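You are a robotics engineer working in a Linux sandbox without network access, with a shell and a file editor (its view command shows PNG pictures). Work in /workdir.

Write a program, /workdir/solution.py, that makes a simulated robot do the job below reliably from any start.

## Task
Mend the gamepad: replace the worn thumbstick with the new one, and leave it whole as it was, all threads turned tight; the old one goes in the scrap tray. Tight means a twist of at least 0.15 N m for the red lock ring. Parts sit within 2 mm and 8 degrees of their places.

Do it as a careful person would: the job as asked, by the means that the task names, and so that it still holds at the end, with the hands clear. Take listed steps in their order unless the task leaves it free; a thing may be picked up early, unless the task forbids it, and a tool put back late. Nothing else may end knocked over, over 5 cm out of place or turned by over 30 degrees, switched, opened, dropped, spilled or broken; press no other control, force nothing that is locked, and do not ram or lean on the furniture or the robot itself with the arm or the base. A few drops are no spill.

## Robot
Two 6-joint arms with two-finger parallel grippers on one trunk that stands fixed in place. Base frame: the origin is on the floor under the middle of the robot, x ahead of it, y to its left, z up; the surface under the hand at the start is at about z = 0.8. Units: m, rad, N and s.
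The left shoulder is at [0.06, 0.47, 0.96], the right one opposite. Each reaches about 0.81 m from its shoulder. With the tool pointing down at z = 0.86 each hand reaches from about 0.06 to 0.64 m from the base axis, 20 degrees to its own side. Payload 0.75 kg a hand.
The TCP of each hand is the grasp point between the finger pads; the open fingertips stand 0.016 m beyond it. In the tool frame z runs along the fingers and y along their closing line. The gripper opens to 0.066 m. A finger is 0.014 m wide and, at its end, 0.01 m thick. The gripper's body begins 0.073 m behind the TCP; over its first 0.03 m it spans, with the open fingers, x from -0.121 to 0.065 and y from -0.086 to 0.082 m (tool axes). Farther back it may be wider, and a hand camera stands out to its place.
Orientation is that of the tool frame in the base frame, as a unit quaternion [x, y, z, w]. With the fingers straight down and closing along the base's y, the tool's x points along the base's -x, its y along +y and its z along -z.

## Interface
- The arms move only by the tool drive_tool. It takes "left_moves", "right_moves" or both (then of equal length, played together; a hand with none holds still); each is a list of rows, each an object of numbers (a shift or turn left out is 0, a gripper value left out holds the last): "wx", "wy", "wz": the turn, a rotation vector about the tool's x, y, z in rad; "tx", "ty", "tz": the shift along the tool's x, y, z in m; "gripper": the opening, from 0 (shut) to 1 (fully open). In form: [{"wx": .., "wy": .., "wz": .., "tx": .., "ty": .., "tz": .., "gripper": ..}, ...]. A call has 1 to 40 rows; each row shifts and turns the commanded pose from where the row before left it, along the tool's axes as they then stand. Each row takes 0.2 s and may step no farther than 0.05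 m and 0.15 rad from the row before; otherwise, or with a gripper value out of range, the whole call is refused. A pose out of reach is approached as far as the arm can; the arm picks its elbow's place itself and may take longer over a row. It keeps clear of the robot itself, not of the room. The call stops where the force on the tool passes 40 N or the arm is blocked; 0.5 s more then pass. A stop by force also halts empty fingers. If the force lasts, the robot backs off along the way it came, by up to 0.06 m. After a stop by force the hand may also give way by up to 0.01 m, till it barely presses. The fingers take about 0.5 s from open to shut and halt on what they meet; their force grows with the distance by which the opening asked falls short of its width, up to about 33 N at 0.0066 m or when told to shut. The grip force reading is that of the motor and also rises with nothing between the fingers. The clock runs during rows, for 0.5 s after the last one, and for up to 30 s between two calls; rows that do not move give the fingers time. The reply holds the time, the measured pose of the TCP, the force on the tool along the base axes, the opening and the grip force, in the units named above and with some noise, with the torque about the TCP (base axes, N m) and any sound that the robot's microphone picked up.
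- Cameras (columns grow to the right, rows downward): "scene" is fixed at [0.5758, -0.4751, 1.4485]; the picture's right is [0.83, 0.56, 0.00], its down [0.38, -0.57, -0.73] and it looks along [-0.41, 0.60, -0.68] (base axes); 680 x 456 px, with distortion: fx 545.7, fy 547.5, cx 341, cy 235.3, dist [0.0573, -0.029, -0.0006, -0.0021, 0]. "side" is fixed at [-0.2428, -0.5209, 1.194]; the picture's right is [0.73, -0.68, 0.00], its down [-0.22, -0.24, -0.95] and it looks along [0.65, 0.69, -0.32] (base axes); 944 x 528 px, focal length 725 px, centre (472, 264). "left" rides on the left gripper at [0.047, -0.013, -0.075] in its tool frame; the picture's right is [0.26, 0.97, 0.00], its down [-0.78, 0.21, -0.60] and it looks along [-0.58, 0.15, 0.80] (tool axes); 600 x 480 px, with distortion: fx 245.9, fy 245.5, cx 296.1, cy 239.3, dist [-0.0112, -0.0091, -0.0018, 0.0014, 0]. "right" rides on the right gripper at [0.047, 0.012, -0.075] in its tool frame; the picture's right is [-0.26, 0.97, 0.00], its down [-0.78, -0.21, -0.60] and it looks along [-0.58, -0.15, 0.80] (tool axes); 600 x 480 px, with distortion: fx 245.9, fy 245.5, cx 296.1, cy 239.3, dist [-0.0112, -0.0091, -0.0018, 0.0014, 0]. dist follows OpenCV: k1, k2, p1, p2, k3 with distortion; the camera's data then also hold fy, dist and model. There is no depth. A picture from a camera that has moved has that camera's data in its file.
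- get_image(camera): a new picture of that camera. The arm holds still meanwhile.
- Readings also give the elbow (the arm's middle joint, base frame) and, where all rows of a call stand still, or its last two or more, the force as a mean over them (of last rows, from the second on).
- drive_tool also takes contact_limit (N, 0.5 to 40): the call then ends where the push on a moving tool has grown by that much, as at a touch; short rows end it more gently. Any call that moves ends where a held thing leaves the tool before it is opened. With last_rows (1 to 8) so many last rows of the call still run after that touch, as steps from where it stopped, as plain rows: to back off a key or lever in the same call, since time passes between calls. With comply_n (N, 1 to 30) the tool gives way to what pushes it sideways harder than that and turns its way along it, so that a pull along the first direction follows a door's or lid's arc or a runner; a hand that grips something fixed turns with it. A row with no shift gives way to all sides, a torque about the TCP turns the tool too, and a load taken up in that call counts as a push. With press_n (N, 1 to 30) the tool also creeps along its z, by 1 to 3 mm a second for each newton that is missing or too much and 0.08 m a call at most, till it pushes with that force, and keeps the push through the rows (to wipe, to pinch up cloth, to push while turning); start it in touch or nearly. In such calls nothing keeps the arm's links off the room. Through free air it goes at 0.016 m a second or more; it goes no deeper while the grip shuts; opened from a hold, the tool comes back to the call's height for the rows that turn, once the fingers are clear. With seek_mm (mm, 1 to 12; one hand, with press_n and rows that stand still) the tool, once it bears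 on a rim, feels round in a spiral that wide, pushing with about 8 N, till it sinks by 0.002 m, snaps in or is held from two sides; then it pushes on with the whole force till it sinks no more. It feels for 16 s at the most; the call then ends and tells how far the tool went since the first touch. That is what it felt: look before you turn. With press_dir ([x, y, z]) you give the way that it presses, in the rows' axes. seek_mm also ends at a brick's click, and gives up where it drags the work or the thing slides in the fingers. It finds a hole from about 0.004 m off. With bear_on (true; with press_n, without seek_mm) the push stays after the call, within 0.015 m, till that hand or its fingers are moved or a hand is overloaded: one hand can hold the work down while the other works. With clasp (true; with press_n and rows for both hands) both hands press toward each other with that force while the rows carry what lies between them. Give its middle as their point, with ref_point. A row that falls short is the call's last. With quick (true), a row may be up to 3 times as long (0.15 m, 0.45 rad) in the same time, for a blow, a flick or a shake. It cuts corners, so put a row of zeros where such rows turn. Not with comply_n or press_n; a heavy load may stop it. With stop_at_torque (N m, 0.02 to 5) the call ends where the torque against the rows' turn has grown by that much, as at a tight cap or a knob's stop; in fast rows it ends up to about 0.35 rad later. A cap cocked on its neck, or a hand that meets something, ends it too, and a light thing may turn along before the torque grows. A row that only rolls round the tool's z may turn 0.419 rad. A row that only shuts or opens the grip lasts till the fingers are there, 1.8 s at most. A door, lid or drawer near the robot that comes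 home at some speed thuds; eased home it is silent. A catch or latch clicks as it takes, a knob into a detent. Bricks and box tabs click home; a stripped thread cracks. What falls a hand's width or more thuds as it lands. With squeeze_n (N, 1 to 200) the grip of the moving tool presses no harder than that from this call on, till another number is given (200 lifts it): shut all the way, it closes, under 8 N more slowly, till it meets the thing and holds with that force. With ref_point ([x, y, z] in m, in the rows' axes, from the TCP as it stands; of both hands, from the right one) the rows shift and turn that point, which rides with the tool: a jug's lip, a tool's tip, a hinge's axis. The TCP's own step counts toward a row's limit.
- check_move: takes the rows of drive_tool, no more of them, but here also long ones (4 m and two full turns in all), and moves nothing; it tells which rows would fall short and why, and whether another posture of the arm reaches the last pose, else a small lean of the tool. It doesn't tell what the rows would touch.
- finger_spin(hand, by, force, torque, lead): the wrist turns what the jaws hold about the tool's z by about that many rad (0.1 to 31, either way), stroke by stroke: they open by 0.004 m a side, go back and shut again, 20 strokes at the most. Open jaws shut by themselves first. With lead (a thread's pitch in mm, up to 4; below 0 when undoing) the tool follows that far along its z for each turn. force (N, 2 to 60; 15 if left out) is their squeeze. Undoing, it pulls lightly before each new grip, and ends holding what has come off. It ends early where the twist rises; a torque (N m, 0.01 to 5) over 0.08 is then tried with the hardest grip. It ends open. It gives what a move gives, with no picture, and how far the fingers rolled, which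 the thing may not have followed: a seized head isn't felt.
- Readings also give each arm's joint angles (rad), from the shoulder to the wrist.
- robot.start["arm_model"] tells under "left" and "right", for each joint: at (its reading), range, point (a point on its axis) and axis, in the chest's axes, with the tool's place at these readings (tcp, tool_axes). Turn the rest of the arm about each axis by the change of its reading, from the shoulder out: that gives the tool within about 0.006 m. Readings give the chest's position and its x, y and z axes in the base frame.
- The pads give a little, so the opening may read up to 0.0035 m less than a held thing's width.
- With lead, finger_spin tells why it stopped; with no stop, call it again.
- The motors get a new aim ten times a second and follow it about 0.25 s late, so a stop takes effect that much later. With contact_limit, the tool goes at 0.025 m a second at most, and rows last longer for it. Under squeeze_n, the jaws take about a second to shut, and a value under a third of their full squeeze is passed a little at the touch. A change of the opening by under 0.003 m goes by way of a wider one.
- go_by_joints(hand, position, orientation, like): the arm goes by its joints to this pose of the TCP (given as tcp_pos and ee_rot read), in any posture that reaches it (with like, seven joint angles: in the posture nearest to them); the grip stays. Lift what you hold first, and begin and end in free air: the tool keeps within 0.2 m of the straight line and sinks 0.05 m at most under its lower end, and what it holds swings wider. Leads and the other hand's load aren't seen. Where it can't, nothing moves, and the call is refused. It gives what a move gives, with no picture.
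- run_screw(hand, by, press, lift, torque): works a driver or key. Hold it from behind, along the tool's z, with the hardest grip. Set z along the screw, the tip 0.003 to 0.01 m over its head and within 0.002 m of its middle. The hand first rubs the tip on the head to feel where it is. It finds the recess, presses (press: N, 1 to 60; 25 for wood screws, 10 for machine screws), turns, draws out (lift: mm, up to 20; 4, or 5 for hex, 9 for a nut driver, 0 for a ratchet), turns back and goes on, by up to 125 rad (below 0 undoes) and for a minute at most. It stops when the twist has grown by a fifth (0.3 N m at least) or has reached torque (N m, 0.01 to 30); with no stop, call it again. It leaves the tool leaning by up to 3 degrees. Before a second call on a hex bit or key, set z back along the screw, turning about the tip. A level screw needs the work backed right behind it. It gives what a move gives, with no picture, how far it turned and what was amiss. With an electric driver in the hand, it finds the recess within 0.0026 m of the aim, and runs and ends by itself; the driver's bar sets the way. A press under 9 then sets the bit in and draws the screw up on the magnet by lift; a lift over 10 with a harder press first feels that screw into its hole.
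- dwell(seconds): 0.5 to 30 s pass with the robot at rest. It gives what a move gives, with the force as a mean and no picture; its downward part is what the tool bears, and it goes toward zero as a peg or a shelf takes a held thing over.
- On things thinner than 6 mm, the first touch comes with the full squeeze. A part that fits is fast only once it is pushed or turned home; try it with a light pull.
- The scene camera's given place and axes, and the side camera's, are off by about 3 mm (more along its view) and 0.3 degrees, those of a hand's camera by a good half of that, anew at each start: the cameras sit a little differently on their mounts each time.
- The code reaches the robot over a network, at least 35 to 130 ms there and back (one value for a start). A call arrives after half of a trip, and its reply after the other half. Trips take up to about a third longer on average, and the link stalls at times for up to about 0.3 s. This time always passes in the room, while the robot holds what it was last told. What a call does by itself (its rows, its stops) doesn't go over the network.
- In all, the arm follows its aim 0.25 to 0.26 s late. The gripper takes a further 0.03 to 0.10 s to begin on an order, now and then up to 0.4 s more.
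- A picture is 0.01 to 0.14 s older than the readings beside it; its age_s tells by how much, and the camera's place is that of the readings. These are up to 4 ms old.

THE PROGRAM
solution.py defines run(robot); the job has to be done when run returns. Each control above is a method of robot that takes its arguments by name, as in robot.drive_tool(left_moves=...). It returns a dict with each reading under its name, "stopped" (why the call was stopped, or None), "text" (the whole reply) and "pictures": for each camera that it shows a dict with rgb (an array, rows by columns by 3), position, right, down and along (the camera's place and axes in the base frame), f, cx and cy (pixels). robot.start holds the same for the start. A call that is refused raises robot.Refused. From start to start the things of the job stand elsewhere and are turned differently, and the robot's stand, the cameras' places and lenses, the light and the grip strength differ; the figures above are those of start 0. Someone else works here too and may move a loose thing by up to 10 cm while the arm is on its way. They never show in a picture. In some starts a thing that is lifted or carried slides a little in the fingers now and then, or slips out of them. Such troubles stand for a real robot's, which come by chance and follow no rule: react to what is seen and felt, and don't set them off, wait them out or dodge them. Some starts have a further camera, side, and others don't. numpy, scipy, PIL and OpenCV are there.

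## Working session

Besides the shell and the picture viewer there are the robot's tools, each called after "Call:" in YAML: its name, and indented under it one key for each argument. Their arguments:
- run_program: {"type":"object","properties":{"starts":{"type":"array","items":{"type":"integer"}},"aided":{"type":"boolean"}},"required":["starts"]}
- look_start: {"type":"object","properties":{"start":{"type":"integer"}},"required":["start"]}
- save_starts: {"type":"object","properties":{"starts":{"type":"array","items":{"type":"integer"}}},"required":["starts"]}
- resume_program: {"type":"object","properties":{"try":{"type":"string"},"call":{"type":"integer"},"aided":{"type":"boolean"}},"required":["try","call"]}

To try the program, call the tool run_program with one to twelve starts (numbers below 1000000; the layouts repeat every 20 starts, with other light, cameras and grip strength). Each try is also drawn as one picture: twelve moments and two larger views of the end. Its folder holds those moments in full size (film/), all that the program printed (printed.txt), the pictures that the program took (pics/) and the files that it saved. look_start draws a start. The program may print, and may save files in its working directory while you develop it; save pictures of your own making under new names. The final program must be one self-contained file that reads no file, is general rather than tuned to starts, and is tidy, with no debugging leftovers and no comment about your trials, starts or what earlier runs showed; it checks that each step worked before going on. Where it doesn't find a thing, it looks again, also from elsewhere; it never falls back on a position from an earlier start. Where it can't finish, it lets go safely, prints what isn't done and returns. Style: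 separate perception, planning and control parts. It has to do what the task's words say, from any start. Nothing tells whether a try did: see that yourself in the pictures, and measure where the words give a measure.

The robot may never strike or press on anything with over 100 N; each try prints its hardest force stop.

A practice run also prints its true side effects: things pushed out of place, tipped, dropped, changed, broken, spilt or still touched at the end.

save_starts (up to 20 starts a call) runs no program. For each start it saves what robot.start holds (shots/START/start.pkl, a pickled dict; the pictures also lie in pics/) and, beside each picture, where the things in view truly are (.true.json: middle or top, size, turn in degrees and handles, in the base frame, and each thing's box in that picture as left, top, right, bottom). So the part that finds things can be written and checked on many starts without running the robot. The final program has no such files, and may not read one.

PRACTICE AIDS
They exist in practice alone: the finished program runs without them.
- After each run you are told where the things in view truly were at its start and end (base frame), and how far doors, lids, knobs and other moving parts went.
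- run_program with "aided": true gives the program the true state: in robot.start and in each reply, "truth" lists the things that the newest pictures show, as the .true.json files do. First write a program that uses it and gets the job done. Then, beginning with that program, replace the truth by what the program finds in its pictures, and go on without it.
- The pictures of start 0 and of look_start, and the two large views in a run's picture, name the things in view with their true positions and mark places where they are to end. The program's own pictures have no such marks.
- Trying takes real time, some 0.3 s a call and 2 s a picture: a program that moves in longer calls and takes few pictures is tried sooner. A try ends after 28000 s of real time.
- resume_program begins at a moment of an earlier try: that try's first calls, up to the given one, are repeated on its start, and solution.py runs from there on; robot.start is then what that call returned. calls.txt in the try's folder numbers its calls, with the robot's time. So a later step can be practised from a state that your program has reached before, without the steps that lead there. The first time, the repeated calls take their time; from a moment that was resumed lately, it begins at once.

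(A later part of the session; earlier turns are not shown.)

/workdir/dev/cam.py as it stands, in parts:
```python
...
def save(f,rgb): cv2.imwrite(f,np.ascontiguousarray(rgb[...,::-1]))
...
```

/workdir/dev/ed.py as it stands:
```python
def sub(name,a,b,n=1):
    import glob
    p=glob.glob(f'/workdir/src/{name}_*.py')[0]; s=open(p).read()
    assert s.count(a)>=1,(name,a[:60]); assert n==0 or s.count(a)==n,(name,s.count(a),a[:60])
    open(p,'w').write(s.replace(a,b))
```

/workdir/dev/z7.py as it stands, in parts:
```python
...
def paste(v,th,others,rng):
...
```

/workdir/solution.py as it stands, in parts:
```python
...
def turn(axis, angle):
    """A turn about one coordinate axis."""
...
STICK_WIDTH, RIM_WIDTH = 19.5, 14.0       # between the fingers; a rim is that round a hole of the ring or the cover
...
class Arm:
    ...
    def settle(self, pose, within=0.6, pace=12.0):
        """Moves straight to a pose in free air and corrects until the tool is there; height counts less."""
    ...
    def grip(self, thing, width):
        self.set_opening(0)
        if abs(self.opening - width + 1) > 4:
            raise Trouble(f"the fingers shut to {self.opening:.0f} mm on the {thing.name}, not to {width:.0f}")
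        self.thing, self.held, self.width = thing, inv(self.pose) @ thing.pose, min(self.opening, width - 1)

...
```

```bash
cd /workdir/dev && python - <<'E'
from ed import sub
sub('g', '''        arm.settle(pose, 0.8, 2)
        arm.grip(thing, width)
        if width > RIM_WIDTH:
''', '''        arm.settle(pose, 0.8, 2)
        try:
            arm.grip(thing, width)
        except Trouble:
            if width == STICK_WIDTH and abs(arm.opening - np.sqrt(2) * width) < 2:      # caught across its corners
                thing.pose = thing.pose @ turn(Z, np.pi / 4)
            raise
        if width > RIM_WIDTH:
''')
E
cd /workdir && python dev/build.py final && cp solution.py dev/final_058.py && cp -r src src_058 && diff dev/final_057.py solution.py; cd dev && python lint.py 120; grep -n "def leaning_grips" -A22 ../src/d_planning.py; grep -n "def joined" -A6 ../src/d_planning.py; grep -n "def seen_from_aside" -A8 ../src/d_planning.py
```

```text
1720c1720,1725
<         arm.grip(thing, width)
---
>         try:
>             arm.grip(thing, width)
>         except Trouble:
>             if width == STICK_WIDTH and abs(arm.opening - np.sqrt(2) * width) < 2:      # caught across its corners
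>                 thing.pose = thing.pose @ turn(Z, np.pi / 4)
>             raise
2189 lines; over 120: 0 over 130: 0
163:def leaning_grips(width, spins, leans, level, beyond, cost, lift=0.0):
164-    """Grips that lean either way about the closing line, with the fingertips so far beyond a level of the thing's axis.
165-
166-    The lift keeps the corner of a leaning finger from dipping under that level.
167-    """
168-    lean, spin = lattice(np.union1d(leans, np.negative(leans)) * DEG, spins).reshape(-1, 2).T
169-    aims = frame((level + lift * abs(np.sin(2 * lean)))[:, None] * UP)
170-    poses = aims @ turn(Z, spin) @ turn(Y, lean) @ DOWN @ frame(beyond * UP - FINGERTIP)
171-    return Grips(poses, cost + 0.5 * abs(lean), width)
172-
173-
174-def joined(*grips):
175-    poses, costs, widths = zip(*grips)
176-    return Grips(np.concatenate(poses), np.concatenate(costs), widths[0])
177-
178-
179-def seen_from_aside(grips):
180-    """The same grips, dearer where the hand's camera would look along the thing's axis and see only its top."""
181-    sight_lines = grips.poses[:, :3, :3] @ (CAMERA - FINGERTIP)
182-    off_axis = np.arctan2(norm(sight_lines[:, :2], axis=1), sight_lines[:, 2])
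183-    return grips._replace(costs=grips.costs + np.maximum(0, 1 - off_axis / 0.6))
184-
185-
174:def joined(*grips):
175-    poses, costs, widths = zip(*grips)
176-    return Grips(np.concatenate(poses), np.concatenate(costs), widths[0])
177-
178-
179-def seen_from_aside(grips):
180-    """The same grips, dearer where the hand's camera would look along the thing's axis and see only its top."""
179:def seen_from_aside(grips):
180-    """The same grips, dearer where the hand's camera would look along the thing's axis and see only its top."""
181-    sight_lines = grips.poses[:, :3, :3] @ (CAMERA - FINGERTIP)
182-    off_axis = np.arctan2(norm(sight_lines[:, :2], axis=1), sight_lines[:, 2])
183-    return grips._replace(costs=grips.costs + np.maximum(0, 1 - off_axis / 0.6))
184-
185-
186-def rim_grips(holes, radius, height):
187-    """Pinches with one finger in a hole of a flat thing and one outside it; each hole's y points to the outer wall."""
```

Call:
run_program:
  starts: [323,315,325,326,327,328,329,330,331,332,333,334]
  aided: false

```text
start 323: the program ran to its end; ended at 831 s after 641 calls; force stops 0; side effects: none; picture: runs/058_start323/film.png
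truly, at the start (base frame, m): new thumbstick middle [0.387, 0.081, 0.82], turned 93.0 degrees; red lock ring middle [0.413, 0.221, 0.835], turned -90.0 degrees; black oval cover middle [0.413, 0.195, 0.837], turned -90.0 degrees; worn thumbstick middle [0.413, 0.221, 0.836], turned -90.0 degrees; pad scrap top [0.382, -0.053, 0.804], turned -90.0 degrees; spare part block middle [0.375, 0.043, 0.806], turned -90.0 degrees; scrap tray middle [0.382, -0.053, 0.811], turned -90.0 degrees; repair card middle [0.499, -0.013, 0.85], turned -92.0 degrees; white gamepad middle [0.417, 0.195, 0.826], turned -90.0 degrees; white trackball middle [0.52, 0.374, 0.818], turned -118.0 degrees; steel parts dish middle [0.65, -0.03, 0.821], turned -90.0 degrees; blue parts tray middle [0.52, 0.374, 0.808], turned -118.0 degrees
truly, at the end (base frame, m): new thumbstick middle [0.414, 0.221, 0.836], turned 86.0 degrees; red lock ring middle [0.414, 0.221, 0.835], turned -173.0 degrees; black oval cover middle [0.413, 0.195, 0.837], turned -91.0 degrees; worn thumbstick middle [0.382, -0.054, 0.824], turned -92.0 degrees; pad scrap top [0.381, -0.053, 0.804], turned -90.0 degrees; white gamepad middle [0.417, 0.194, 0.826], turned -91.0 degrees; white trackball middle [0.52, 0.374, 0.818], turned -118.0 degrees; blue parts tray middle [0.52, 0.374, 0.808], turned -118.0 degrees; kitchen scale tare button middle [0.614, 0.435, 0.819], slid to -0.0 (shut 0.0, open 0.002)
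truly, parts that move: kitchen scale tare button slides from 0 (shut) to 2 (open) mm: -0 at the start, -0 to -0 on the way, -0 at the end; cell tester key slides from 0 (shut) to 2 (open) mm: -0 at the start, -0 to -0 on the way, -0 at the end; sprung contact slides from 0 (shut) to 5 (open) mm: -0 at the start, -0 to -0 on the way, -0 at the end; top drawer slides from 0 (shut) to 315 (open) mm: 0 at the start, 0 to 0 on the way, 0 at the end
The gamepad is mended.

start 315: the program ran to its end; ended at 922 s after 704 calls; force stops 0; side effects: none; picture: runs/058_start315/film.png
truly, at the start (base frame, m): new thumbstick middle [0.424, 0.042, 0.82], turned 56.0 degrees; red lock ring middle [0.313, 0.121, 0.835], turned -90.0 degrees; black oval cover middle [0.313, 0.095, 0.837], turned -90.0 degrees; worn thumbstick middle [0.313, 0.121, 0.836], turned -90.0 degrees; pad scrap top [0.282, -0.153, 0.804], turned -90.0 degrees; spare part block middle [0.275, -0.057, 0.806], turned -90.0 degrees; scrap tray middle [0.282, -0.153, 0.811], turned -90.0 degrees; repair card middle [0.402, -0.125, 0.85], turned -91.0 degrees; white gamepad middle [0.317, 0.095, 0.826], turned -90.0 degrees; white trackball middle [0.39, 0.24, 0.818], turned -108.0 degrees; blue parts tray middle [0.39, 0.24, 0.808], turned -108.0 degrees; steel parts dish middle [0.55, -0.13, 0.821], turned -90.0 degrees; kitchen scale tare button middle [0.514, 0.335, 0.819], slid to -0.0 (shut 0.0, open 0.002)
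truly, at the end (base frame, m): new thumbstick middle [0.312, 0.122, 0.836], turned -87.0 degrees; red lock ring middle [0.312, 0.122, 0.835], turned 133.0 degrees; black oval cover middle [0.313, 0.096, 0.837], turned -89.0 degrees; worn thumbstick middle [0.269, -0.135, 0.814], turned 123.0 degrees; pad scrap top [0.282, -0.151, 0.804], turned -90.0 degrees; white trackball middle [0.39, 0.24, 0.818], turned -108.0 degrees; blue parts tray middle [0.39, 0.24, 0.808], turned -108.0 degrees; scrap tray middle [0.282, -0.151, 0.811], turned -90.0 degrees; kitchen scale tare button middle [0.514, 0.335, 0.819], slid to -0.0 (shut 0.0, open 0.002); repair card middle [0.402, -0.125, 0.85], turned -91.0 degrees; white gamepad middle [0.317, 0.096, 0.826], turned -89.0 degrees; spare part block middle [0.275, -0.057, 0.806], turned -90.0 degrees; kitchen scale middle [0.6, 0.39, 0.809], turned -90.0 degrees; gamepad back shell middle [0.525, 0.637, 0.821], turned -90.0 degrees
truly, parts that move: kitchen scale tare button slides from 0 (shut) to 2 (open) mm: -0 at the start, -0 to -0 on the way, -0 at the end; cell tester key slides from 0 (shut) to 2 (open) mm: -0 at the start, -0 to -0 on the way, -0 at the end; sprung contact slides from 0 (shut) to 5 (open) mm: -0 at the start, -0 to -0 on the way, -0 at the end
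screw ring tight: the lock ring is not seen where it was
The gamepad is mended.

start 325: the program ran to its end; ended at 860 s after 632 calls; force stops 0; side effects: none; picture: runs/058_start325/film.png
truly, at the start (base frame, m): new thumbstick middle [0.237, 0.001, 0.82], turned -165.0 degrees; red lock ring middle [0.313, 0.071, 0.835], turned -90.0 degrees; black oval cover middle [0.313, 0.045, 0.837], turned -90.0 degrees; worn thumbstick middle [0.313, 0.071, 0.836], turned -90.0 degrees; pad scrap top [0.282, -0.203, 0.804], turned -90.0 degrees; repair card middle [0.402, -0.165, 0.85], turned -83.0 degrees; spare part block middle [0.275, -0.107, 0.806], turned -90.0 degrees; scrap tray middle [0.282, -0.203, 0.811], turned -90.0 degrees; white gamepad middle [0.317, 0.045, 0.826], turned -90.0 degrees; white trackball middle [0.437, 0.144, 0.818], turned -102.0 degrees; blue parts tray middle [0.437, 0.144, 0.808], turned -102.0 degrees; steel parts dish middle [0.55, -0.18, 0.821], turned -90.0 degrees; kitchen scale tare button middle [0.514, 0.285, 0.819], slid to -0.0 (shut 0.0, open 0.002); white battery cell middle [0.629, -0.05, 0.807], turned -90.0 degrees; grey resin ball cup middle [0.62, 0.17, 0.806], turned -90.0 degrees; purple battery cell middle [0.659, -0.05, 0.807], turned -90.0 degrees
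truly, at the end (base frame, m): new thumbstick middle [0.313, 0.071, 0.836], turned 90.0 degrees; red lock ring middle [0.313, 0.071, 0.835], turned 129.0 degrees; black oval cover middle [0.312, 0.045, 0.837], turned -92.0 degrees; worn thumbstick middle [0.273, -0.189, 0.814], turned 120.0 degrees; pad scrap top [0.282, -0.203, 0.804], turned -90.0 degrees; scrap tray middle [0.282, -0.203, 0.811], turned -90.0 degrees; repair card middle [0.402, -0.165, 0.85], turned -83.0 degrees; kitchen scale tare button middle [0.514, 0.285, 0.819], slid to -0.0 (shut 0.0, open 0.002); spare part block middle [0.275, -0.107, 0.806], turned -90.0 degrees; white trackball middle [0.437, 0.144, 0.818], turned -102.0 degrees; blue parts tray middle [0.437, 0.144, 0.808], turned -102.0 degrees; gamepad back shell middle [0.525, 0.587, 0.821], turned -90.0 degrees; white gamepad middle [0.316, 0.045, 0.826], turned -92.0 degrees; left rear paddle middle [0.525, 0.627, 0.83], slid to -0.0 (shut 0.0, open 0.001); kitchen scale middle [0.6, 0.34, 0.809], turned -90.0 degrees
truly, parts that move: kitchen scale tare button slides from 0 (shut) to 2 (open) mm: -0 at the start, -0 to -0 on the way, -0 at the end; cell tester key slides from 0 (shut) to 2 (open) mm: -0 at the start, -0 to -0 on the way, -0 at the end; left rear paddle slides from 0 (shut) to 1 (open) mm: -0 at the start, -0 to -0 on the way, -0 at the end; sprung contact slides from 0 (shut) to 5 (open) mm: -0 at the start, -0 to -0 on the way, -0 at the end; top drawer slides from 0 (shut) to 315 (open) mm: 0 at the start, 0 to 0 on the way, 0 at the end
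The gamepad is mended.

start 326: the program ran to its end; ended at 780 s after 578 calls; force stops 0; side effects: none; picture: runs/058_start326/film.png
truly, at the start (base frame, m): new thumbstick middle [0.279, 0.015, 0.82], turned -87.0 degrees; red lock ring middle [0.363, 0.021, 0.835], turned -90.0 degrees; black oval cover middle [0.363, -0.005, 0.837], turned -90.0 degrees; worn thumbstick middle [0.363, 0.021, 0.836], turned -90.0 degrees; pad scrap top [0.332, -0.253, 0.804], turned -90.0 degrees; spare part block middle [0.325, -0.157, 0.806], turned -90.0 degrees; white gamepad middle [0.367, -0.005, 0.826], turned -90.0 degrees; white trackball middle [0.404, 0.183, 0.818], turned -71.0 degrees; scrap tray middle [0.332, -0.253, 0.811], turned -90.0 degrees; blue parts tray middle [0.404, 0.183, 0.808], turned -71.0 degrees; repair card middle [0.453, -0.21, 0.85], turned -87.0 degrees; kitchen scale tare button middle [0.564, 0.235, 0.819], slid to -0.0 (shut 0.0, open 0.002); steel parts dish middle [0.6, -0.23, 0.821], turned -90.0 degrees
truly, at the end (base frame, m): new thumbstick middle [0.364, 0.021, 0.836], turned -95.0 degrees; red lock ring middle [0.364, 0.021, 0.835], turned -84.0 degrees; black oval cover middle [0.363, -0.005, 0.837], turned -92.0 degrees; worn thumbstick middle [0.334, -0.239, 0.814], turned 91.0 degrees; pad scrap top [0.332, -0.252, 0.804], turned -90.0 degrees; scrap tray middle [0.332, -0.252, 0.811], turned -90.0 degrees; spare part block middle [0.325, -0.157, 0.806], turned -90.0 degrees; repair card middle [0.453, -0.21, 0.85], turned -87.0 degrees; white trackball middle [0.404, 0.183, 0.818], turned -71.0 degrees; blue parts tray middle [0.404, 0.183, 0.808], turned -71.0 degrees; kitchen scale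 tare button middle [0.564, 0.235, 0.819], slid to -0.0 (shut 0.0, open 0.002); gamepad back shell middle [0.575, 0.537, 0.821], turned -90.0 degrees; left rear paddle middle [0.575, 0.577, 0.83], slid to -0.0 (shut 0.0, open 0.001)
truly, parts that move: kitchen scale tare button slides from 0 (shut) to 2 (open) mm: -0 at the start, -0 to -0 on the way, -0 at the end; left rear paddle slides from 0 (shut) to 1 (open) mm: -0 at the start, -0 to -0 on the way, -0 at the end; cell tester key slides from 0 (shut) to 2 (open) mm: -0 at the start, -0 to -0 on the way, -0 at the end; sprung contact slides from 0 (shut) to 5 (open) mm: -0 at the start, -0 to -0 on the way, -0 at the end; top drawer slides from 0 (shut) to 315 (open) mm: 0 at the start, 0 to 0 on the way, 0 at the end
The gamepad is mended.

start 327: the program ran to its end; ended at 802 s after 627 calls; force stops 0; side effects: none; picture: runs/058_start327/film.png
truly, at the start (base frame, m): new thumbstick middle [0.233, 0.085, 0.82], turned 49.0 degrees; red lock ring middle [0.313, 0.171, 0.835], turned -90.0 degrees; black oval cover middle [0.313, 0.145, 0.837], turned -90.0 degrees; worn thumbstick middle [0.313, 0.171, 0.836], turned -90.0 degrees; pad scrap top [0.282, -0.103, 0.804], turned -90.0 degrees; spare part block middle [0.275, -0.007, 0.806], turned -90.0 degrees; repair card middle [0.387, -0.072, 0.85], turned -90.0 degrees; scrap tray middle [0.282, -0.103, 0.811], turned -90.0 degrees; white gamepad middle [0.317, 0.145, 0.826], turned -90.0 degrees; white trackball middle [0.43, 0.261, 0.818], turned -87.0 degrees; blue parts tray middle [0.43, 0.261, 0.808], turned -87.0 degrees; steel parts dish middle [0.55, -0.08, 0.821], turned -90.0 degrees; kitchen scale tare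 button middle [0.514, 0.385, 0.819], slid to -0.0 (shut 0.0, open 0.002); white battery cell middle [0.629, 0.05, 0.807], turned -90.0 degrees; grey resin ball cup middle [0.62, 0.27, 0.806], turned -90.0 degrees; cell tester key middle [0.638, 0.142, 0.818], slid to -0.0 (shut 0.0, open 0.002)
truly, at the end (base frame, m): new thumbstick middle [0.313, 0.171, 0.836], turned 89.0 degrees; red lock ring middle [0.314, 0.171, 0.835], turned -175.0 degrees; black oval cover middle [0.312, 0.145, 0.837], turned -93.0 degrees; worn thumbstick middle [0.27, -0.093, 0.814], turned 114.0 degrees; pad scrap top [0.282, -0.104, 0.804], turned -90.0 degrees; white trackball middle [0.43, 0.261, 0.818], turned -87.0 degrees; blue parts tray middle [0.43, 0.261, 0.808], turned -87.0 degrees; white gamepad middle [0.316, 0.144, 0.826], turned -92.0 degrees; kitchen scale tare button middle [0.514, 0.385, 0.819], slid to -0.0 (shut 0.0, open 0.002); scrap tray middle [0.282, -0.104, 0.811], turned -90.0 degrees; repair card middle [0.387, -0.072, 0.85], turned -90.0 degrees; kitchen scale middle [0.6, 0.44, 0.809], turned -90.0 degrees
truly, parts that move: kitchen scale tare button slides from 0 (shut) to 2 (open) mm: -0 at the start, -0 to -0 on the way, -0 at the end; cell tester key slides from 0 (shut) to 2 (open) mm: -0 at the start, -0 to -0 on the way, -0 at the end; sprung contact slides from 0 (shut) to 5 (open) mm: -0 at the start, -0 to -0 on the way, -0 at the end; top drawer slides from 0 (shut) to 315 (open) mm: 0 at the start, 0 to 0 on the way, 0 at the end
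press cover on: the cover is not seen where it was
The gamepad is mended.

start 328: the program ran to its end; ended at 840 s after 617 calls; force stops 0; side effects: none; picture: runs/058_start328/film.png
truly, at the start (base frame, m): new thumbstick middle [0.255, -0.1, 0.825], turned -80.0 degrees; red lock ring middle [0.313, 0.071, 0.835], turned -90.0 degrees; black oval cover middle [0.313, 0.045, 0.837], turned -90.0 degrees; worn thumbstick middle [0.313, 0.071, 0.836], turned -90.0 degrees; pad scrap top [0.282, -0.203, 0.804], turned -90.0 degrees; white gamepad middle [0.317, 0.045, 0.826], turned -90.0 degrees; white trackball middle [0.361, 0.188, 0.818], turned -103.0 degrees; blue parts tray middle [0.361, 0.188, 0.808], turned -103.0 degrees; spare part block middle [0.255, -0.1, 0.806], turned -80.0 degrees; repair card middle [0.404, -0.16, 0.85], turned -90.0 degrees; scrap tray middle [0.282, -0.203, 0.811], turned -90.0 degrees; kitchen scale tare button middle [0.514, 0.285, 0.819], slid to -0.0 (shut 0.0, open 0.002); steel parts dish middle [0.55, -0.18, 0.821], turned -90.0 degrees; cell tester key middle [0.638, 0.042, 0.818], slid to -0.0 (shut 0.0, open 0.002); grey resin ball cup middle [0.62, 0.17, 0.806], turned -90.0 degrees; white battery cell middle [0.629, -0.05, 0.807], turned -90.0 degrees
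truly, at the end (base frame, m): new thumbstick middle [0.313, 0.072, 0.836], turned -91.0 degrees; red lock ring middle [0.313, 0.071, 0.835], turned 97.0 degrees; black oval cover middle [0.312, 0.045, 0.837], turned -92.0 degrees; worn thumbstick middle [0.284, -0.204, 0.824], turned -89.0 degrees; pad scrap top [0.283, -0.201, 0.804], turned -90.0 degrees; scrap tray middle [0.283, -0.201, 0.811], turned -90.0 degrees; white trackball middle [0.361, 0.188, 0.818], turned -103.0 degrees; blue parts tray middle [0.361, 0.188, 0.808], turned -103.0 degrees; repair card middle [0.404, -0.16, 0.85], turned -90.0 degrees; kitchen scale tare button middle [0.514, 0.285, 0.819], slid to -0.0 (shut 0.0, open 0.002); spare part block middle [0.255, -0.101, 0.806], turned -80.0 degrees; right rear paddle middle [0.525, 0.547, 0.83], slid to -0.0 (shut 0.0, open 0.001); gamepad back shell middle [0.525, 0.587, 0.821], turned -90.0 degrees; left rear paddle middle [0.525, 0.627, 0.83], slid to -0.0 (shut 0.0, open 0.001); white gamepad middle [0.316, 0.045, 0.826], turned -92.0 degrees; kitchen scale middle [0.6, 0.34, 0.809], turned -90.0 degrees
truly, parts that move: kitchen scale tare button slides from 0 (shut) to 2 (open) mm: -0 at the start, -0 to -0 on the way, -0 at the end; cell tester key slides from 0 (shut) to 2 (open) mm: -0 at the start, -0 to -0 on the way, -0 at the end; right rear paddle slides from 0 (shut) to 1 (open) mm: -0 at the start, -0 to -0 on the way, -0 at the end; left rear paddle slides from 0 (shut) to 1 (open) mm: -0 at the start, -0 to -0 on the way, -0 at the end; sprung contact slides from 0 (shut) to 5 (open) mm: -0 at the start, -0 to -0 on the way, -0 at the end
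The gamepad is mended.

start 329: the program ran to its end; ended at 754 s after 572 calls; force stops 0; side effects: none; picture: runs/058_start329/film.png
truly, at the start (base frame, m): new thumbstick middle [0.384, 0.223, 0.82], turned 54.0 degrees; red lock ring middle [0.363, 0.121, 0.835], turned -90.0 degrees; black oval cover middle [0.363, 0.095, 0.837], turned -90.0 degrees; worn thumbstick middle [0.363, 0.121, 0.836], turned -90.0 degrees; pad scrap top [0.332, -0.153, 0.804], turned -90.0 degrees; spare part block middle [0.325, -0.057, 0.806], turned -90.0 degrees; scrap tray middle [0.332, -0.153, 0.811], turned -90.0 degrees; white gamepad middle [0.367, 0.095, 0.826], turned -90.0 degrees; repair card middle [0.445, -0.109, 0.85], turned -85.0 degrees; white trackball middle [0.362, 0.292, 0.818], turned -102.0 degrees; blue parts tray middle [0.362, 0.292, 0.808], turned -102.0 degrees; kitchen scale tare button middle [0.564, 0.335, 0.819], slid to -0.0 (shut 0.0, open 0.002); steel parts dish middle [0.6, -0.13, 0.821], turned -90.0 degrees
truly, at the end (base frame, m): new thumbstick middle [0.363, 0.121, 0.836], turned 89.0 degrees; red lock ring middle [0.363, 0.121, 0.835], turned -167.0 degrees; black oval cover middle [0.362, 0.095, 0.837], turned -92.0 degrees; worn thumbstick middle [0.316, -0.146, 0.814], turned 113.0 degrees; pad scrap top [0.332, -0.152, 0.804], turned -90.0 degrees; white trackball middle [0.362, 0.292, 0.818], turned -102.0 degrees; blue parts tray middle [0.362, 0.292, 0.808], turned -102.0 degrees; scrap tray middle [0.332, -0.152, 0.811], turned -90.0 degrees; kitchen scale tare button middle [0.564, 0.335, 0.819], slid to -0.0 (shut 0.0, open 0.002); white gamepad middle [0.366, 0.095, 0.826], turned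 -92.0 degrees; repair card middle [0.445, -0.109, 0.85], turned -85.0 degrees; spare part block middle [0.325, -0.057, 0.806], turned -90.0 degrees
truly, parts that move: kitchen scale tare button slides from 0 (shut) to 2 (open) mm: -0 at the start, -0 to -0 on the way, -0 at the end; cell tester key slides from 0 (shut) to 2 (open) mm: -0 at the start, -0 to -0 on the way, -0 at the end; sprung contact slides from 0 (shut) to 5 (open) mm: -0 at the start, -0 to -0 on the way, -0 at the end; curing time dial turns from 0 (shut) to 180 (open) degrees: 0 at the start, 0 to 0 on the way, 0 at the end; right rear paddle slides from 0 (shut) to 1 (open) mm: -0 at the start, -0 to -0 on the way, -0 at the end; curing box start key slides from 0 (shut) to 2 (open) mm: -0 at the start, -0 to -0 on the way, -0 at the end
The gamepad is mended.

start 330: the program ran to its end; ended at 828 s after 611 calls; force stops 0; side effects: none; picture: runs/058_start330/film.png
truly, at the start (base frame, m): new thumbstick middle [0.247, -0.018, 0.82], turned 125.0 degrees; red lock ring middle [0.313, 0.121, 0.835], turned -90.0 degrees; black oval cover middle [0.313, 0.095, 0.837], turned -90.0 degrees; worn thumbstick middle [0.313, 0.121, 0.836], turned -90.0 degrees; pad scrap top [0.282, -0.153, 0.804], turned -90.0 degrees; repair card middle [0.407, -0.112, 0.85], turned -92.0 degrees; white trackball middle [0.44, 0.185, 0.818], turned -114.0 degrees; scrap tray middle [0.282, -0.153, 0.811], turned -90.0 degrees; blue parts tray middle [0.44, 0.185, 0.808], turned -114.0 degrees; white gamepad middle [0.317, 0.095, 0.826], turned -90.0 degrees; spare part block middle [0.275, -0.057, 0.806], turned -90.0 degrees; kitchen scale tare button middle [0.514,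 0.335, 0.819], slid to -0.0 (shut 0.0, open 0.002); steel parts dish middle [0.55, -0.13, 0.821], turned -90.0 degrees; grey resin ball cup middle [0.62, 0.22, 0.806], turned -90.0 degrees; cell tester key middle [0.638, 0.092, 0.818], slid to -0.0 (shut 0.0, open 0.002); sprung contact middle [0.669, 0.145, 0.824], slid to -0.0 (shut 0.0, open 0.005)
truly, at the end (base frame, m): new thumbstick middle [0.313, 0.121, 0.836], turned 87.0 degrees; red lock ring middle [0.313, 0.121, 0.835], turned -168.0 degrees; black oval cover middle [0.313, 0.095, 0.837], turned -90.0 degrees; worn thumbstick middle [0.271, -0.138, 0.814], turned 115.0 degrees; pad scrap top [0.283, -0.152, 0.804], turned -90.0 degrees; scrap tray middle [0.283, -0.152, 0.811], turned -90.0 degrees; kitchen scale tare button middle [0.514, 0.335, 0.819], slid to -0.0 (shut 0.0, open 0.002); white trackball middle [0.44, 0.185, 0.818], turned -114.0 degrees; blue parts tray middle [0.44, 0.185, 0.808], turned -114.0 degrees; white gamepad middle [0.317, 0.095, 0.826], turned -90.0 degrees; repair card middle [0.407, -0.112, 0.85], turned -92.0 degrees; spare part block middle [0.275, -0.057, 0.806], turned -90.0 degrees; kitchen scale middle [0.6, 0.39, 0.809], turned -90.0 degrees; gamepad back shell middle [0.525, 0.637, 0.821], turned -90.0 degrees
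truly, parts that move: kitchen scale tare button slides from 0 (shut) to 2 (open) mm: -0 at the start, -0 to -0 on the way, -0 at the end; cell tester key slides from 0 (shut) to 2 (open) mm: -0 at the start, -0 to -0 on the way, -0 at the end; sprung contact slides from 0 (shut) to 5 (open) mm: -0 at the start, -0 to -0 on the way, -0 at the end
The gamepad is mended.

start 331: the program ran to its end; ended at 712 s after 566 calls; force stops 0; side effects: none; picture: runs/058_start331/film.png
truly, at the start (base frame, m): new thumbstick middle [0.549, 0.056, 0.82], turned -82.0 degrees; red lock ring middle [0.413, 0.121, 0.835], turned -90.0 degrees; black oval cover middle [0.413, 0.095, 0.837], turned -90.0 degrees; worn thumbstick middle [0.413, 0.121, 0.836], turned -90.0 degrees; pad scrap top [0.382, -0.153, 0.804], turned -90.0 degrees; scrap tray middle [0.382, -0.153, 0.811], turned -90.0 degrees; spare part block middle [0.375, -0.057, 0.806], turned -90.0 degrees; repair card middle [0.501, -0.117, 0.85], turned -84.0 degrees; white gamepad middle [0.417, 0.095, 0.826], turned -90.0 degrees; white trackball middle [0.517, 0.282, 0.818], turned -56.0 degrees; blue parts tray middle [0.517, 0.282, 0.808], turned -56.0 degrees; kitchen scale tare button middle [0.614, 0.335, 0.819], slid to -0.0 (shut 0.0, open 0.002); steel parts dish middle [0.65, -0.13, 0.821], turned -90.0 degrees; grey resin ball cup middle [0.72, 0.22, 0.806], turned -90.0 degrees
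truly, at the end (base frame, m): new thumbstick middle [0.413, 0.121, 0.836], turned -92.0 degrees; red lock ring middle [0.413, 0.121, 0.835], turned 115.0 degrees; black oval cover middle [0.412, 0.095, 0.837], turned -92.0 degrees; worn thumbstick middle [0.371, -0.139, 0.814], turned 126.0 degrees; pad scrap top [0.382, -0.153, 0.804], turned -90.0 degrees; white trackball middle [0.517, 0.282, 0.818], turned -56.0 degrees; scrap tray middle [0.382, -0.153, 0.811], turned -90.0 degrees; blue parts tray middle [0.517, 0.282, 0.808], turned -56.0 degrees; white gamepad middle [0.416, 0.095, 0.826], turned -92.0 degrees; kitchen scale tare button middle [0.614, 0.335, 0.819], slid to -0.0 (shut 0.0, open 0.002); repair card middle [0.501, -0.117, 0.85], turned -84.0 degrees
truly, parts that move: kitchen scale tare button slides from 0 (shut) to 2 (open) mm: -0 at the start, -0 to -0 on the way, -0 at the end; cell tester key slides from 0 (shut) to 2 (open) mm: -0 at the start, -0 to -0 on the way, -0 at the end; sprung contact slides from 0 (shut) to 5 (open) mm: -0 at the start, -0 to -0 on the way, -0 at the end; top drawer slides from 0 (shut) to 315 (open) mm: 0 at the start, 0 to 0 on the way, 0 at the end
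The gamepad is mended.

start 332: the program ran to its end; ended at 824 s after 617 calls; force stops 0; side effects: none; picture: runs/058_start332/film.png
truly, at the start (base frame, m): new thumbstick middle [0.215, -0.159, 0.82], turned 134.0 degrees; red lock ring middle [0.313, 0.071, 0.835], turned -90.0 degrees; black oval cover middle [0.313, 0.045, 0.837], turned -90.0 degrees; worn thumbstick middle [0.313, 0.071, 0.836], turned -90.0 degrees; pad scrap top [0.282, -0.203, 0.804], turned -90.0 degrees; repair card middle [0.411, -0.175, 0.85], turned -90.0 degrees; spare part block middle [0.275, -0.107, 0.806], turned -90.0 degrees; scrap tray middle [0.282, -0.203, 0.811], turned -90.0 degrees; white gamepad middle [0.317, 0.045, 0.826], turned -90.0 degrees; steel parts dish middle [0.55, -0.18, 0.821], turned -90.0 degrees; blue parts tray middle [0.401, 0.234, 0.808], turned -105.0 degrees; white battery cell middle [0.629, -0.05, 0.807], turned -90.0 degrees; purple battery cell middle [0.659, -0.05, 0.807], turned -90.0 degrees; cell tester key middle [0.638, 0.042, 0.818], slid to -0.0 (shut 0.0, open 0.002); grey resin ball cup middle [0.62, 0.17, 0.806], turned -90.0 degrees; lab beaker middle [0.71, -0.195, 0.847], turned -90.0 degrees
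truly, at the end (base frame, m): new thumbstick middle [0.312, 0.073, 0.836], turned 90.0 degrees; red lock ring middle [0.312, 0.072, 0.835], turned -179.0 degrees; black oval cover middle [0.312, 0.046, 0.837], turned -90.0 degrees; worn thumbstick middle [0.268, -0.188, 0.814], turned 129.0 degrees; pad scrap top [0.283, -0.201, 0.804], turned -90.0 degrees; scrap tray middle [0.283, -0.201, 0.811], turned -90.0 degrees; white trackball middle [0.401, 0.234, 0.818], turned -105.0 degrees; blue parts tray middle [0.401, 0.234, 0.808], turned -105.0 degrees; repair card middle [0.411, -0.175, 0.85], turned -90.0 degrees; spare part block middle [0.275, -0.107, 0.806], turned -90.0 degrees; right rear paddle middle [0.525, 0.546, 0.83], slid to -0.0 (shut 0.0, open 0.001); gamepad back shell middle [0.525, 0.587, 0.821], turned -90.0 degrees; left rear paddle middle [0.525, 0.627, 0.83], slid to -0.0 (shut 0.0, open 0.001); white gamepad middle [0.316, 0.046, 0.826], turned -90.0 degrees; kitchen scale middle [0.6, 0.34, 0.809], turned -90.0 degrees
truly, parts that move: cell tester key slides from 0 (shut) to 2 (open) mm: -0 at the start, -0 to -0 on the way, -0 at the end; right rear paddle slides from 0 (shut) to 1 (open) mm: -0 at the start, -0 to -0 on the way, -0 at the end; kitchen scale tare button slides from 0 (shut) to 2 (open) mm: -0 at the start, -0 to -0 on the way, -0 at the end; left rear paddle slides from 0 (shut) to 1 (open) mm: -0 at the start, -0 to -0 on the way, -0 at the end; sprung contact slides from 0 (shut) to 5 (open) mm: -0 at the start, -0 to -0 on the way, -0 at the end
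screw ring tight: the lock ring is not seen where it was
The gamepad is mended.

start 333: the program ran to its end; ended at 818 s after 619 calls; force stops 0; side effects: none; picture: runs/058_start333/film.png
truly, at the start (base frame, m): new thumbstick middle [0.376, 0.123, 0.82], turned 174.0 degrees; red lock ring middle [0.313, 0.021, 0.835], turned -90.0 degrees; black oval cover middle [0.313, -0.005, 0.837], turned -90.0 degrees; worn thumbstick middle [0.313, 0.021, 0.836], turned -90.0 degrees; pad scrap top [0.282, -0.253, 0.804], turned -90.0 degrees; white trackball middle [0.44, 0.081, 0.818], turned -87.0 degrees; repair card middle [0.399, -0.228, 0.85], turned -84.0 degrees; white gamepad middle [0.317, -0.005, 0.826], turned -90.0 degrees; spare part block middle [0.275, -0.157, 0.806], turned -90.0 degrees; blue parts tray middle [0.44, 0.081, 0.808], turned -87.0 degrees; scrap tray middle [0.282, -0.253, 0.811], turned -90.0 degrees; kitchen scale tare button middle [0.514, 0.235, 0.819], slid to -0.0 (shut 0.0, open 0.002); steel parts dish middle [0.55, -0.23, 0.821], turned -90.0 degrees; grey resin ball cup middle [0.62, 0.12, 0.806], turned -90.0 degrees; kitchen scale middle [0.6, 0.29, 0.809], turned -90.0 degrees; cell tester key middle [0.638, -0.008, 0.818], slid to -0.0 (shut 0.0, open 0.002)
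truly, at the end (base frame, m): new thumbstick middle [0.314, 0.021, 0.836], turned 89.0 degrees; red lock ring middle [0.314, 0.021, 0.835], turned -170.0 degrees; black oval cover middle [0.313, -0.005, 0.837], turned -92.0 degrees; worn thumbstick middle [0.28, -0.239, 0.814], turned 76.0 degrees; pad scrap top [0.283, -0.251, 0.804], turned -90.0 degrees; scrap tray middle [0.283, -0.251, 0.811], turned -90.0 degrees; repair card middle [0.399, -0.228, 0.85], turned -84.0 degrees; spare part block middle [0.275, -0.157, 0.806], turned -90.0 degrees; gamepad back shell middle [0.525, 0.537, 0.821], turned -90.0 degrees; left rear paddle middle [0.525, 0.577, 0.83], slid to -0.0 (shut 0.0, open 0.001); kitchen scale tare button middle [0.514, 0.235, 0.819], slid to -0.0 (shut 0.0, open 0.002); steel parts dish middle [0.55, -0.23, 0.821], turned -90.0 degrees
truly, parts that move: kitchen scale tare button slides from 0 (shut) to 2 (open) mm: -0 at the start, -0 to -0 on the way, -0 at the end; cell tester key slides from 0 (shut) to 2 (open) mm: -0 at the start, -0 to -0 on the way, -0 at the end; left rear paddle slides from 0 (shut) to 1 (open) mm: -0 at the start, -0 to -0 on the way, -0 at the end; sprung contact slides from 0 (shut) to 5 (open) mm: -0 at the start, -0 to -0 on the way, -0 at the end; top drawer slides from 0 (shut) to 315 (open) mm: 0 at the start, 0 to 0 on the way, 0 at the end
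The gamepad is mended.

start 334: the program ran to its end; ended at 710 s after 558 calls; force stops 0; side effects: none; picture: runs/058_start334/film.png
truly, at the start (base frame, m): new thumbstick middle [0.267, 0.079, 0.82], turned 32.0 degrees; red lock ring middle [0.363, 0.221, 0.835], turned -90.0 degrees; black oval cover middle [0.363, 0.195, 0.837], turned -90.0 degrees; worn thumbstick middle [0.363, 0.221, 0.836], turned -90.0 degrees; pad scrap top [0.332, -0.053, 0.804], turned -90.0 degrees; spare part block middle [0.325, 0.043, 0.806], turned -90.0 degrees; scrap tray middle [0.332, -0.053, 0.811], turned -90.0 degrees; repair card middle [0.452, -0.012, 0.85], turned -91.0 degrees; white trackball middle [0.383, 0.401, 0.818], turned -115.0 degrees; blue parts tray middle [0.383, 0.401, 0.808], turned -115.0 degrees; white gamepad middle [0.367, 0.195, 0.826], turned -90.0 degrees; kitchen scale tare button middle [0.564, 0.435, 0.819], slid to -0.0 (shut 0.0, open 0.002); steel parts dish middle [0.6, -0.03, 0.821], turned -90.0 degrees; kitchen scale middle [0.65, 0.49, 0.809], turned -90.0 degrees; grey resin ball cup middle [0.67, 0.32, 0.806], turned -90.0 degrees; cell tester key middle [0.688, 0.192, 0.818], slid to -0.0 (shut 0.0, open 0.002)
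truly, at the end (base frame, m): new thumbstick middle [0.363, 0.221, 0.836], turned 90.0 degrees; red lock ring middle [0.363, 0.221, 0.835], turned 176.0 degrees; black oval cover middle [0.362, 0.195, 0.837], turned -92.0 degrees; worn thumbstick middle [0.332, -0.054, 0.824], turned -89.0 degrees; pad scrap top [0.332, -0.053, 0.804], turned -90.0 degrees; white trackball middle [0.383, 0.401, 0.818], turned -115.0 degrees; blue parts tray middle [0.383, 0.401, 0.808], turned -115.0 degrees; white gamepad middle [0.366, 0.195, 0.826], turned -91.0 degrees; kitchen scale tare button middle [0.564, 0.435, 0.819], slid to -0.0 (shut 0.0, open 0.002); spare part block middle [0.325, 0.043, 0.806], turned -90.0 degrees
truly, parts that move: kitchen scale tare button slides from 0 (shut) to 2 (open) mm: -0 at the start, -0 to -0 on the way, -0 at the end; cell tester key slides from 0 (shut) to 2 (open) mm: -0 at the start, -0 to -0 on the way, -0 at the end; sprung contact slides from 0 (shut) to 5 (open) mm: -0 at the start, -0 to -0 on the way, -0 at the end; top drawer slides from 0 (shut) to 315 (open) mm: 0 at the start, 0 to 0 on the way, 0 at the end; second drawer slides from 0 (shut) to 315 (open) mm: 0 at the start, 0 to 0 on the way, 0 at the end
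The gamepad is mended.
```

```bash
cd /workdir; ls runs/058_start325/film | head -20; python - <<'E'
from PIL import Image, ImageDraw
import glob
ims=[]
for s in [323,315,325,326,327,328,329,330,331,332,333,334]:
    im=Image.open(f'runs/058_start{s}/film.png').convert('RGB'); ims.append((s,im))
print(ims[0][1].size)
E
for s in 315 327 332; do echo == $s; ls runs/058_start$s/pics | grep png | tail -60 | tr '\n' ' '; echo; done
```

```text
00_0s.png
01_58s.png
02_84s.png
03_120s.png
04_153s.png
05_214s.png
06_267s.png
07_388s.png
08_484s.png
09_662s.png
10_774s.png
11_860s.png
(1280, 1000)
== 315
348_right.png 352_left.png 358_left.png 370_left.png 372_left.png 378_left.png 382_left.png 389_left.png 397_left.png 399_left.png 408_left.png 413_left.png 420_left.png 427_left.png 439_left.png 443_left.png 447_left.png 462_left.png 465_left.png 467_left.png 481_left.png 484_left.png 497_left.png 499_left.png 516_left.png 519_left.png 522_left.png 527_left.png 529_left.png 531_left.png 533_left.png 535_left.png 547_left.png 549_left.png 557_left.png 566_left.png 574_left.png 583_left.png 587_left.png 590_left.png 592_left.png 608_left.png 617_left.png 626_left.png 634_left.png 644_left.png 655_left.png 668_left.png 676_left.png 691_left.png 697_left.png 699_left.png 712_left.png 714_left.png 720_left.png 728_left.png 737_left.png 741_left.png 744_left.png 757_left.png 
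== 327
230_left.png 237_left.png 240_left.png 242_left.png 244_left.png 259_left.png 263_left.png 268_left.png 285_right.png 291_right.png 314_right.png 316_right.png 327_right.png 332_right.png 334_right.png 336_right.png 354_right.png 360_right.png 365_left.png 368_left.png 381_left.png 384_left.png 387_left.png 401_left.png 405_left.png 409_left.png 421_left.png 423_left.png 425_left.png 439_left.png 441_left.png 446_left.png 456_left.png 465_left.png 470_left.png 473_left.png 475_left.png 491_left.png 501_left.png 511_left.png 523_left.png 539_left.png 549_left.png 557_left.png 566_left.png 583_left.png 588_left.png 592_left.png 594_left.png 597_left.png 599_left.png 607_left.png 622_left.png 624_left.png 627_left.png 639_left.png 654_left.png 658_left.png 661_left.png 676_left.png 
== 332
229_left.png 231_left.png 246_left.png 250_left.png 255_left.png 272_right.png 274_right.png 289_right.png 292_right.png 297_right.png 299_right.png 301_right.png 313_right.png 319_right.png 321_right.png 323_right.png 336_right.png 338_right.png 346_right.png 349_right.png 357_right.png 368_right.png 373_right.png 378_left.png 399_left.png 401_left.png 418_left.png 421_left.png 425_left.png 427_left.png 429_left.png 431_left.png 433_left.png 448_left.png 450_left.png 456_left.png 473_left.png 482_left.png 486_left.png 489_left.png 492_left.png 510_left.png 520_left.png 528_left.png 537_left.png 548_left.png 558_left.png 567_left.png 582_left.png 592_left.png 597_left.png 599_left.png 617_left.png 619_left.png 621_left.png 628_left.png 640_left.png 645_left.png 648_left.png 665_left.png 
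```

View /workdir/runs/058_start332/film.png

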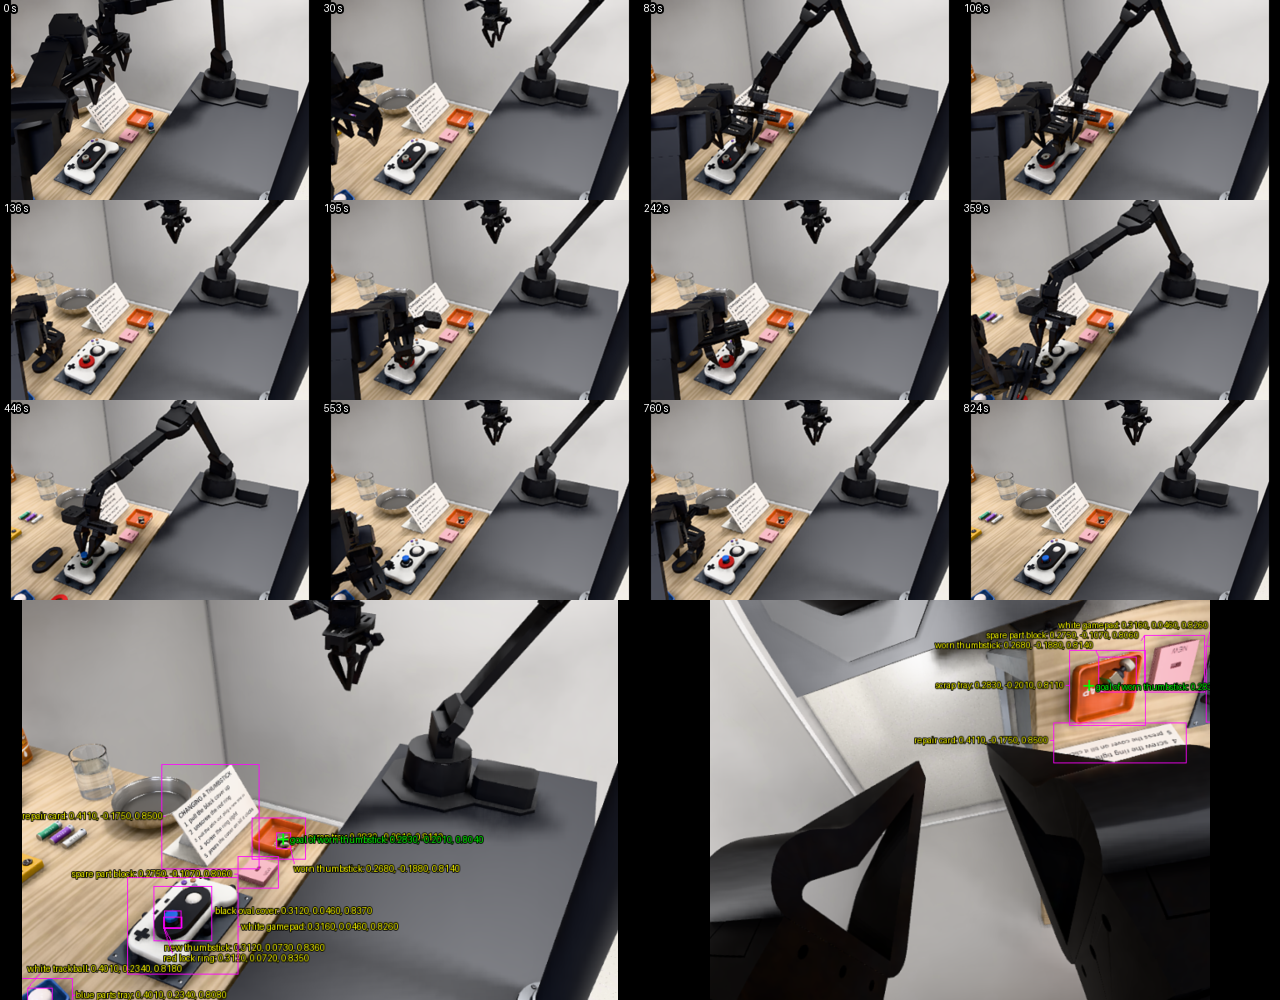

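```bash
cd /workdir; python - <<'E'
from PIL import Image, ImageDraw
import glob
S=[323,315,325,326,327,328,329,330,331,332,333,334]
W,H=440,295
out=Image.new('RGB',(4*W,3*H))
for i,s in enumerate(S):
    im=Image.open(sorted(glob.glob(f'runs/058_start{s}/film/*.png'))[-1]).convert('RGB').resize((W,H))
    ImageDraw.Draw(im).text((4,4),str(s),fill=(255,0,0))
    out.paste(im,((i%4)*W,(i//4)*H))
out.save('pics/ends058.png')
rows=[(315,[519,522,527,529,531,533]),(327,[583,588,592,594,597,599]),(332,[421,425,427,429,431,433])]
W,H=330,264
out=Image.new('RGB',(6*W,3*H))
for r,(s,ns) in enumerate(rows):
    for c,n in enumerate(ns):
        im=Image.open(f'runs/058_start{s}/pics/{n}_left.png').convert('RGB').resize((W,H))
        ImageDraw.Draw(im).text((4,4),f'{s}:{n}',fill=(255,255,0))
        out.paste(im,(c*W,r*H))
out.save('pics/moments058.png')
E
for s in 323 315 325 326 327 328 329 330 331 332 333 334; do echo -n "$s: "; grep -c -i -E "thud|left the tool|crack" runs/058_start$s/calls.txt; done; head -c 600 runs/058_start332/calls.txt
```

```text
323: 0
315: 0
325: 0
326: 0
327: 0
328: 0
329: 0
330: 0
331: 0
332: 0
333: 0
334: 0
1 2.9 s go_by_joints
2 6.1 s drive_tool
3 7.0 s go_by_joints
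4 9.8 s drive_tool
5 9.9 s get_image
6 12.5 s drive_tool
7 12.6 s get_image
8 15.8 s drive_tool
9 15.9 s get_image
10 21.7 s drive_tool
11 21.8 s get_image
12 26.4 s drive_tool
13 29.9 s drive_tool
14 30.0 s get_image
15 34.0 s drive_tool
16 34.1 s get_image
17 38.4 s drive_tool
18 38.5 s get_image
19 40.9 s drive_tool
20 41.0 s get_image
21 57.5 s drive_tool
22 63.5 s drive_tool
23 63.6 s get_image
24 65.2 s drive_tool
25 66.8 s drive_tool
26 67.8 s drive_tool
27 68.6 s drive_tool
28 69.4 s drive_tool
29 70.2 s drive_tool
30 71.0 s 
```

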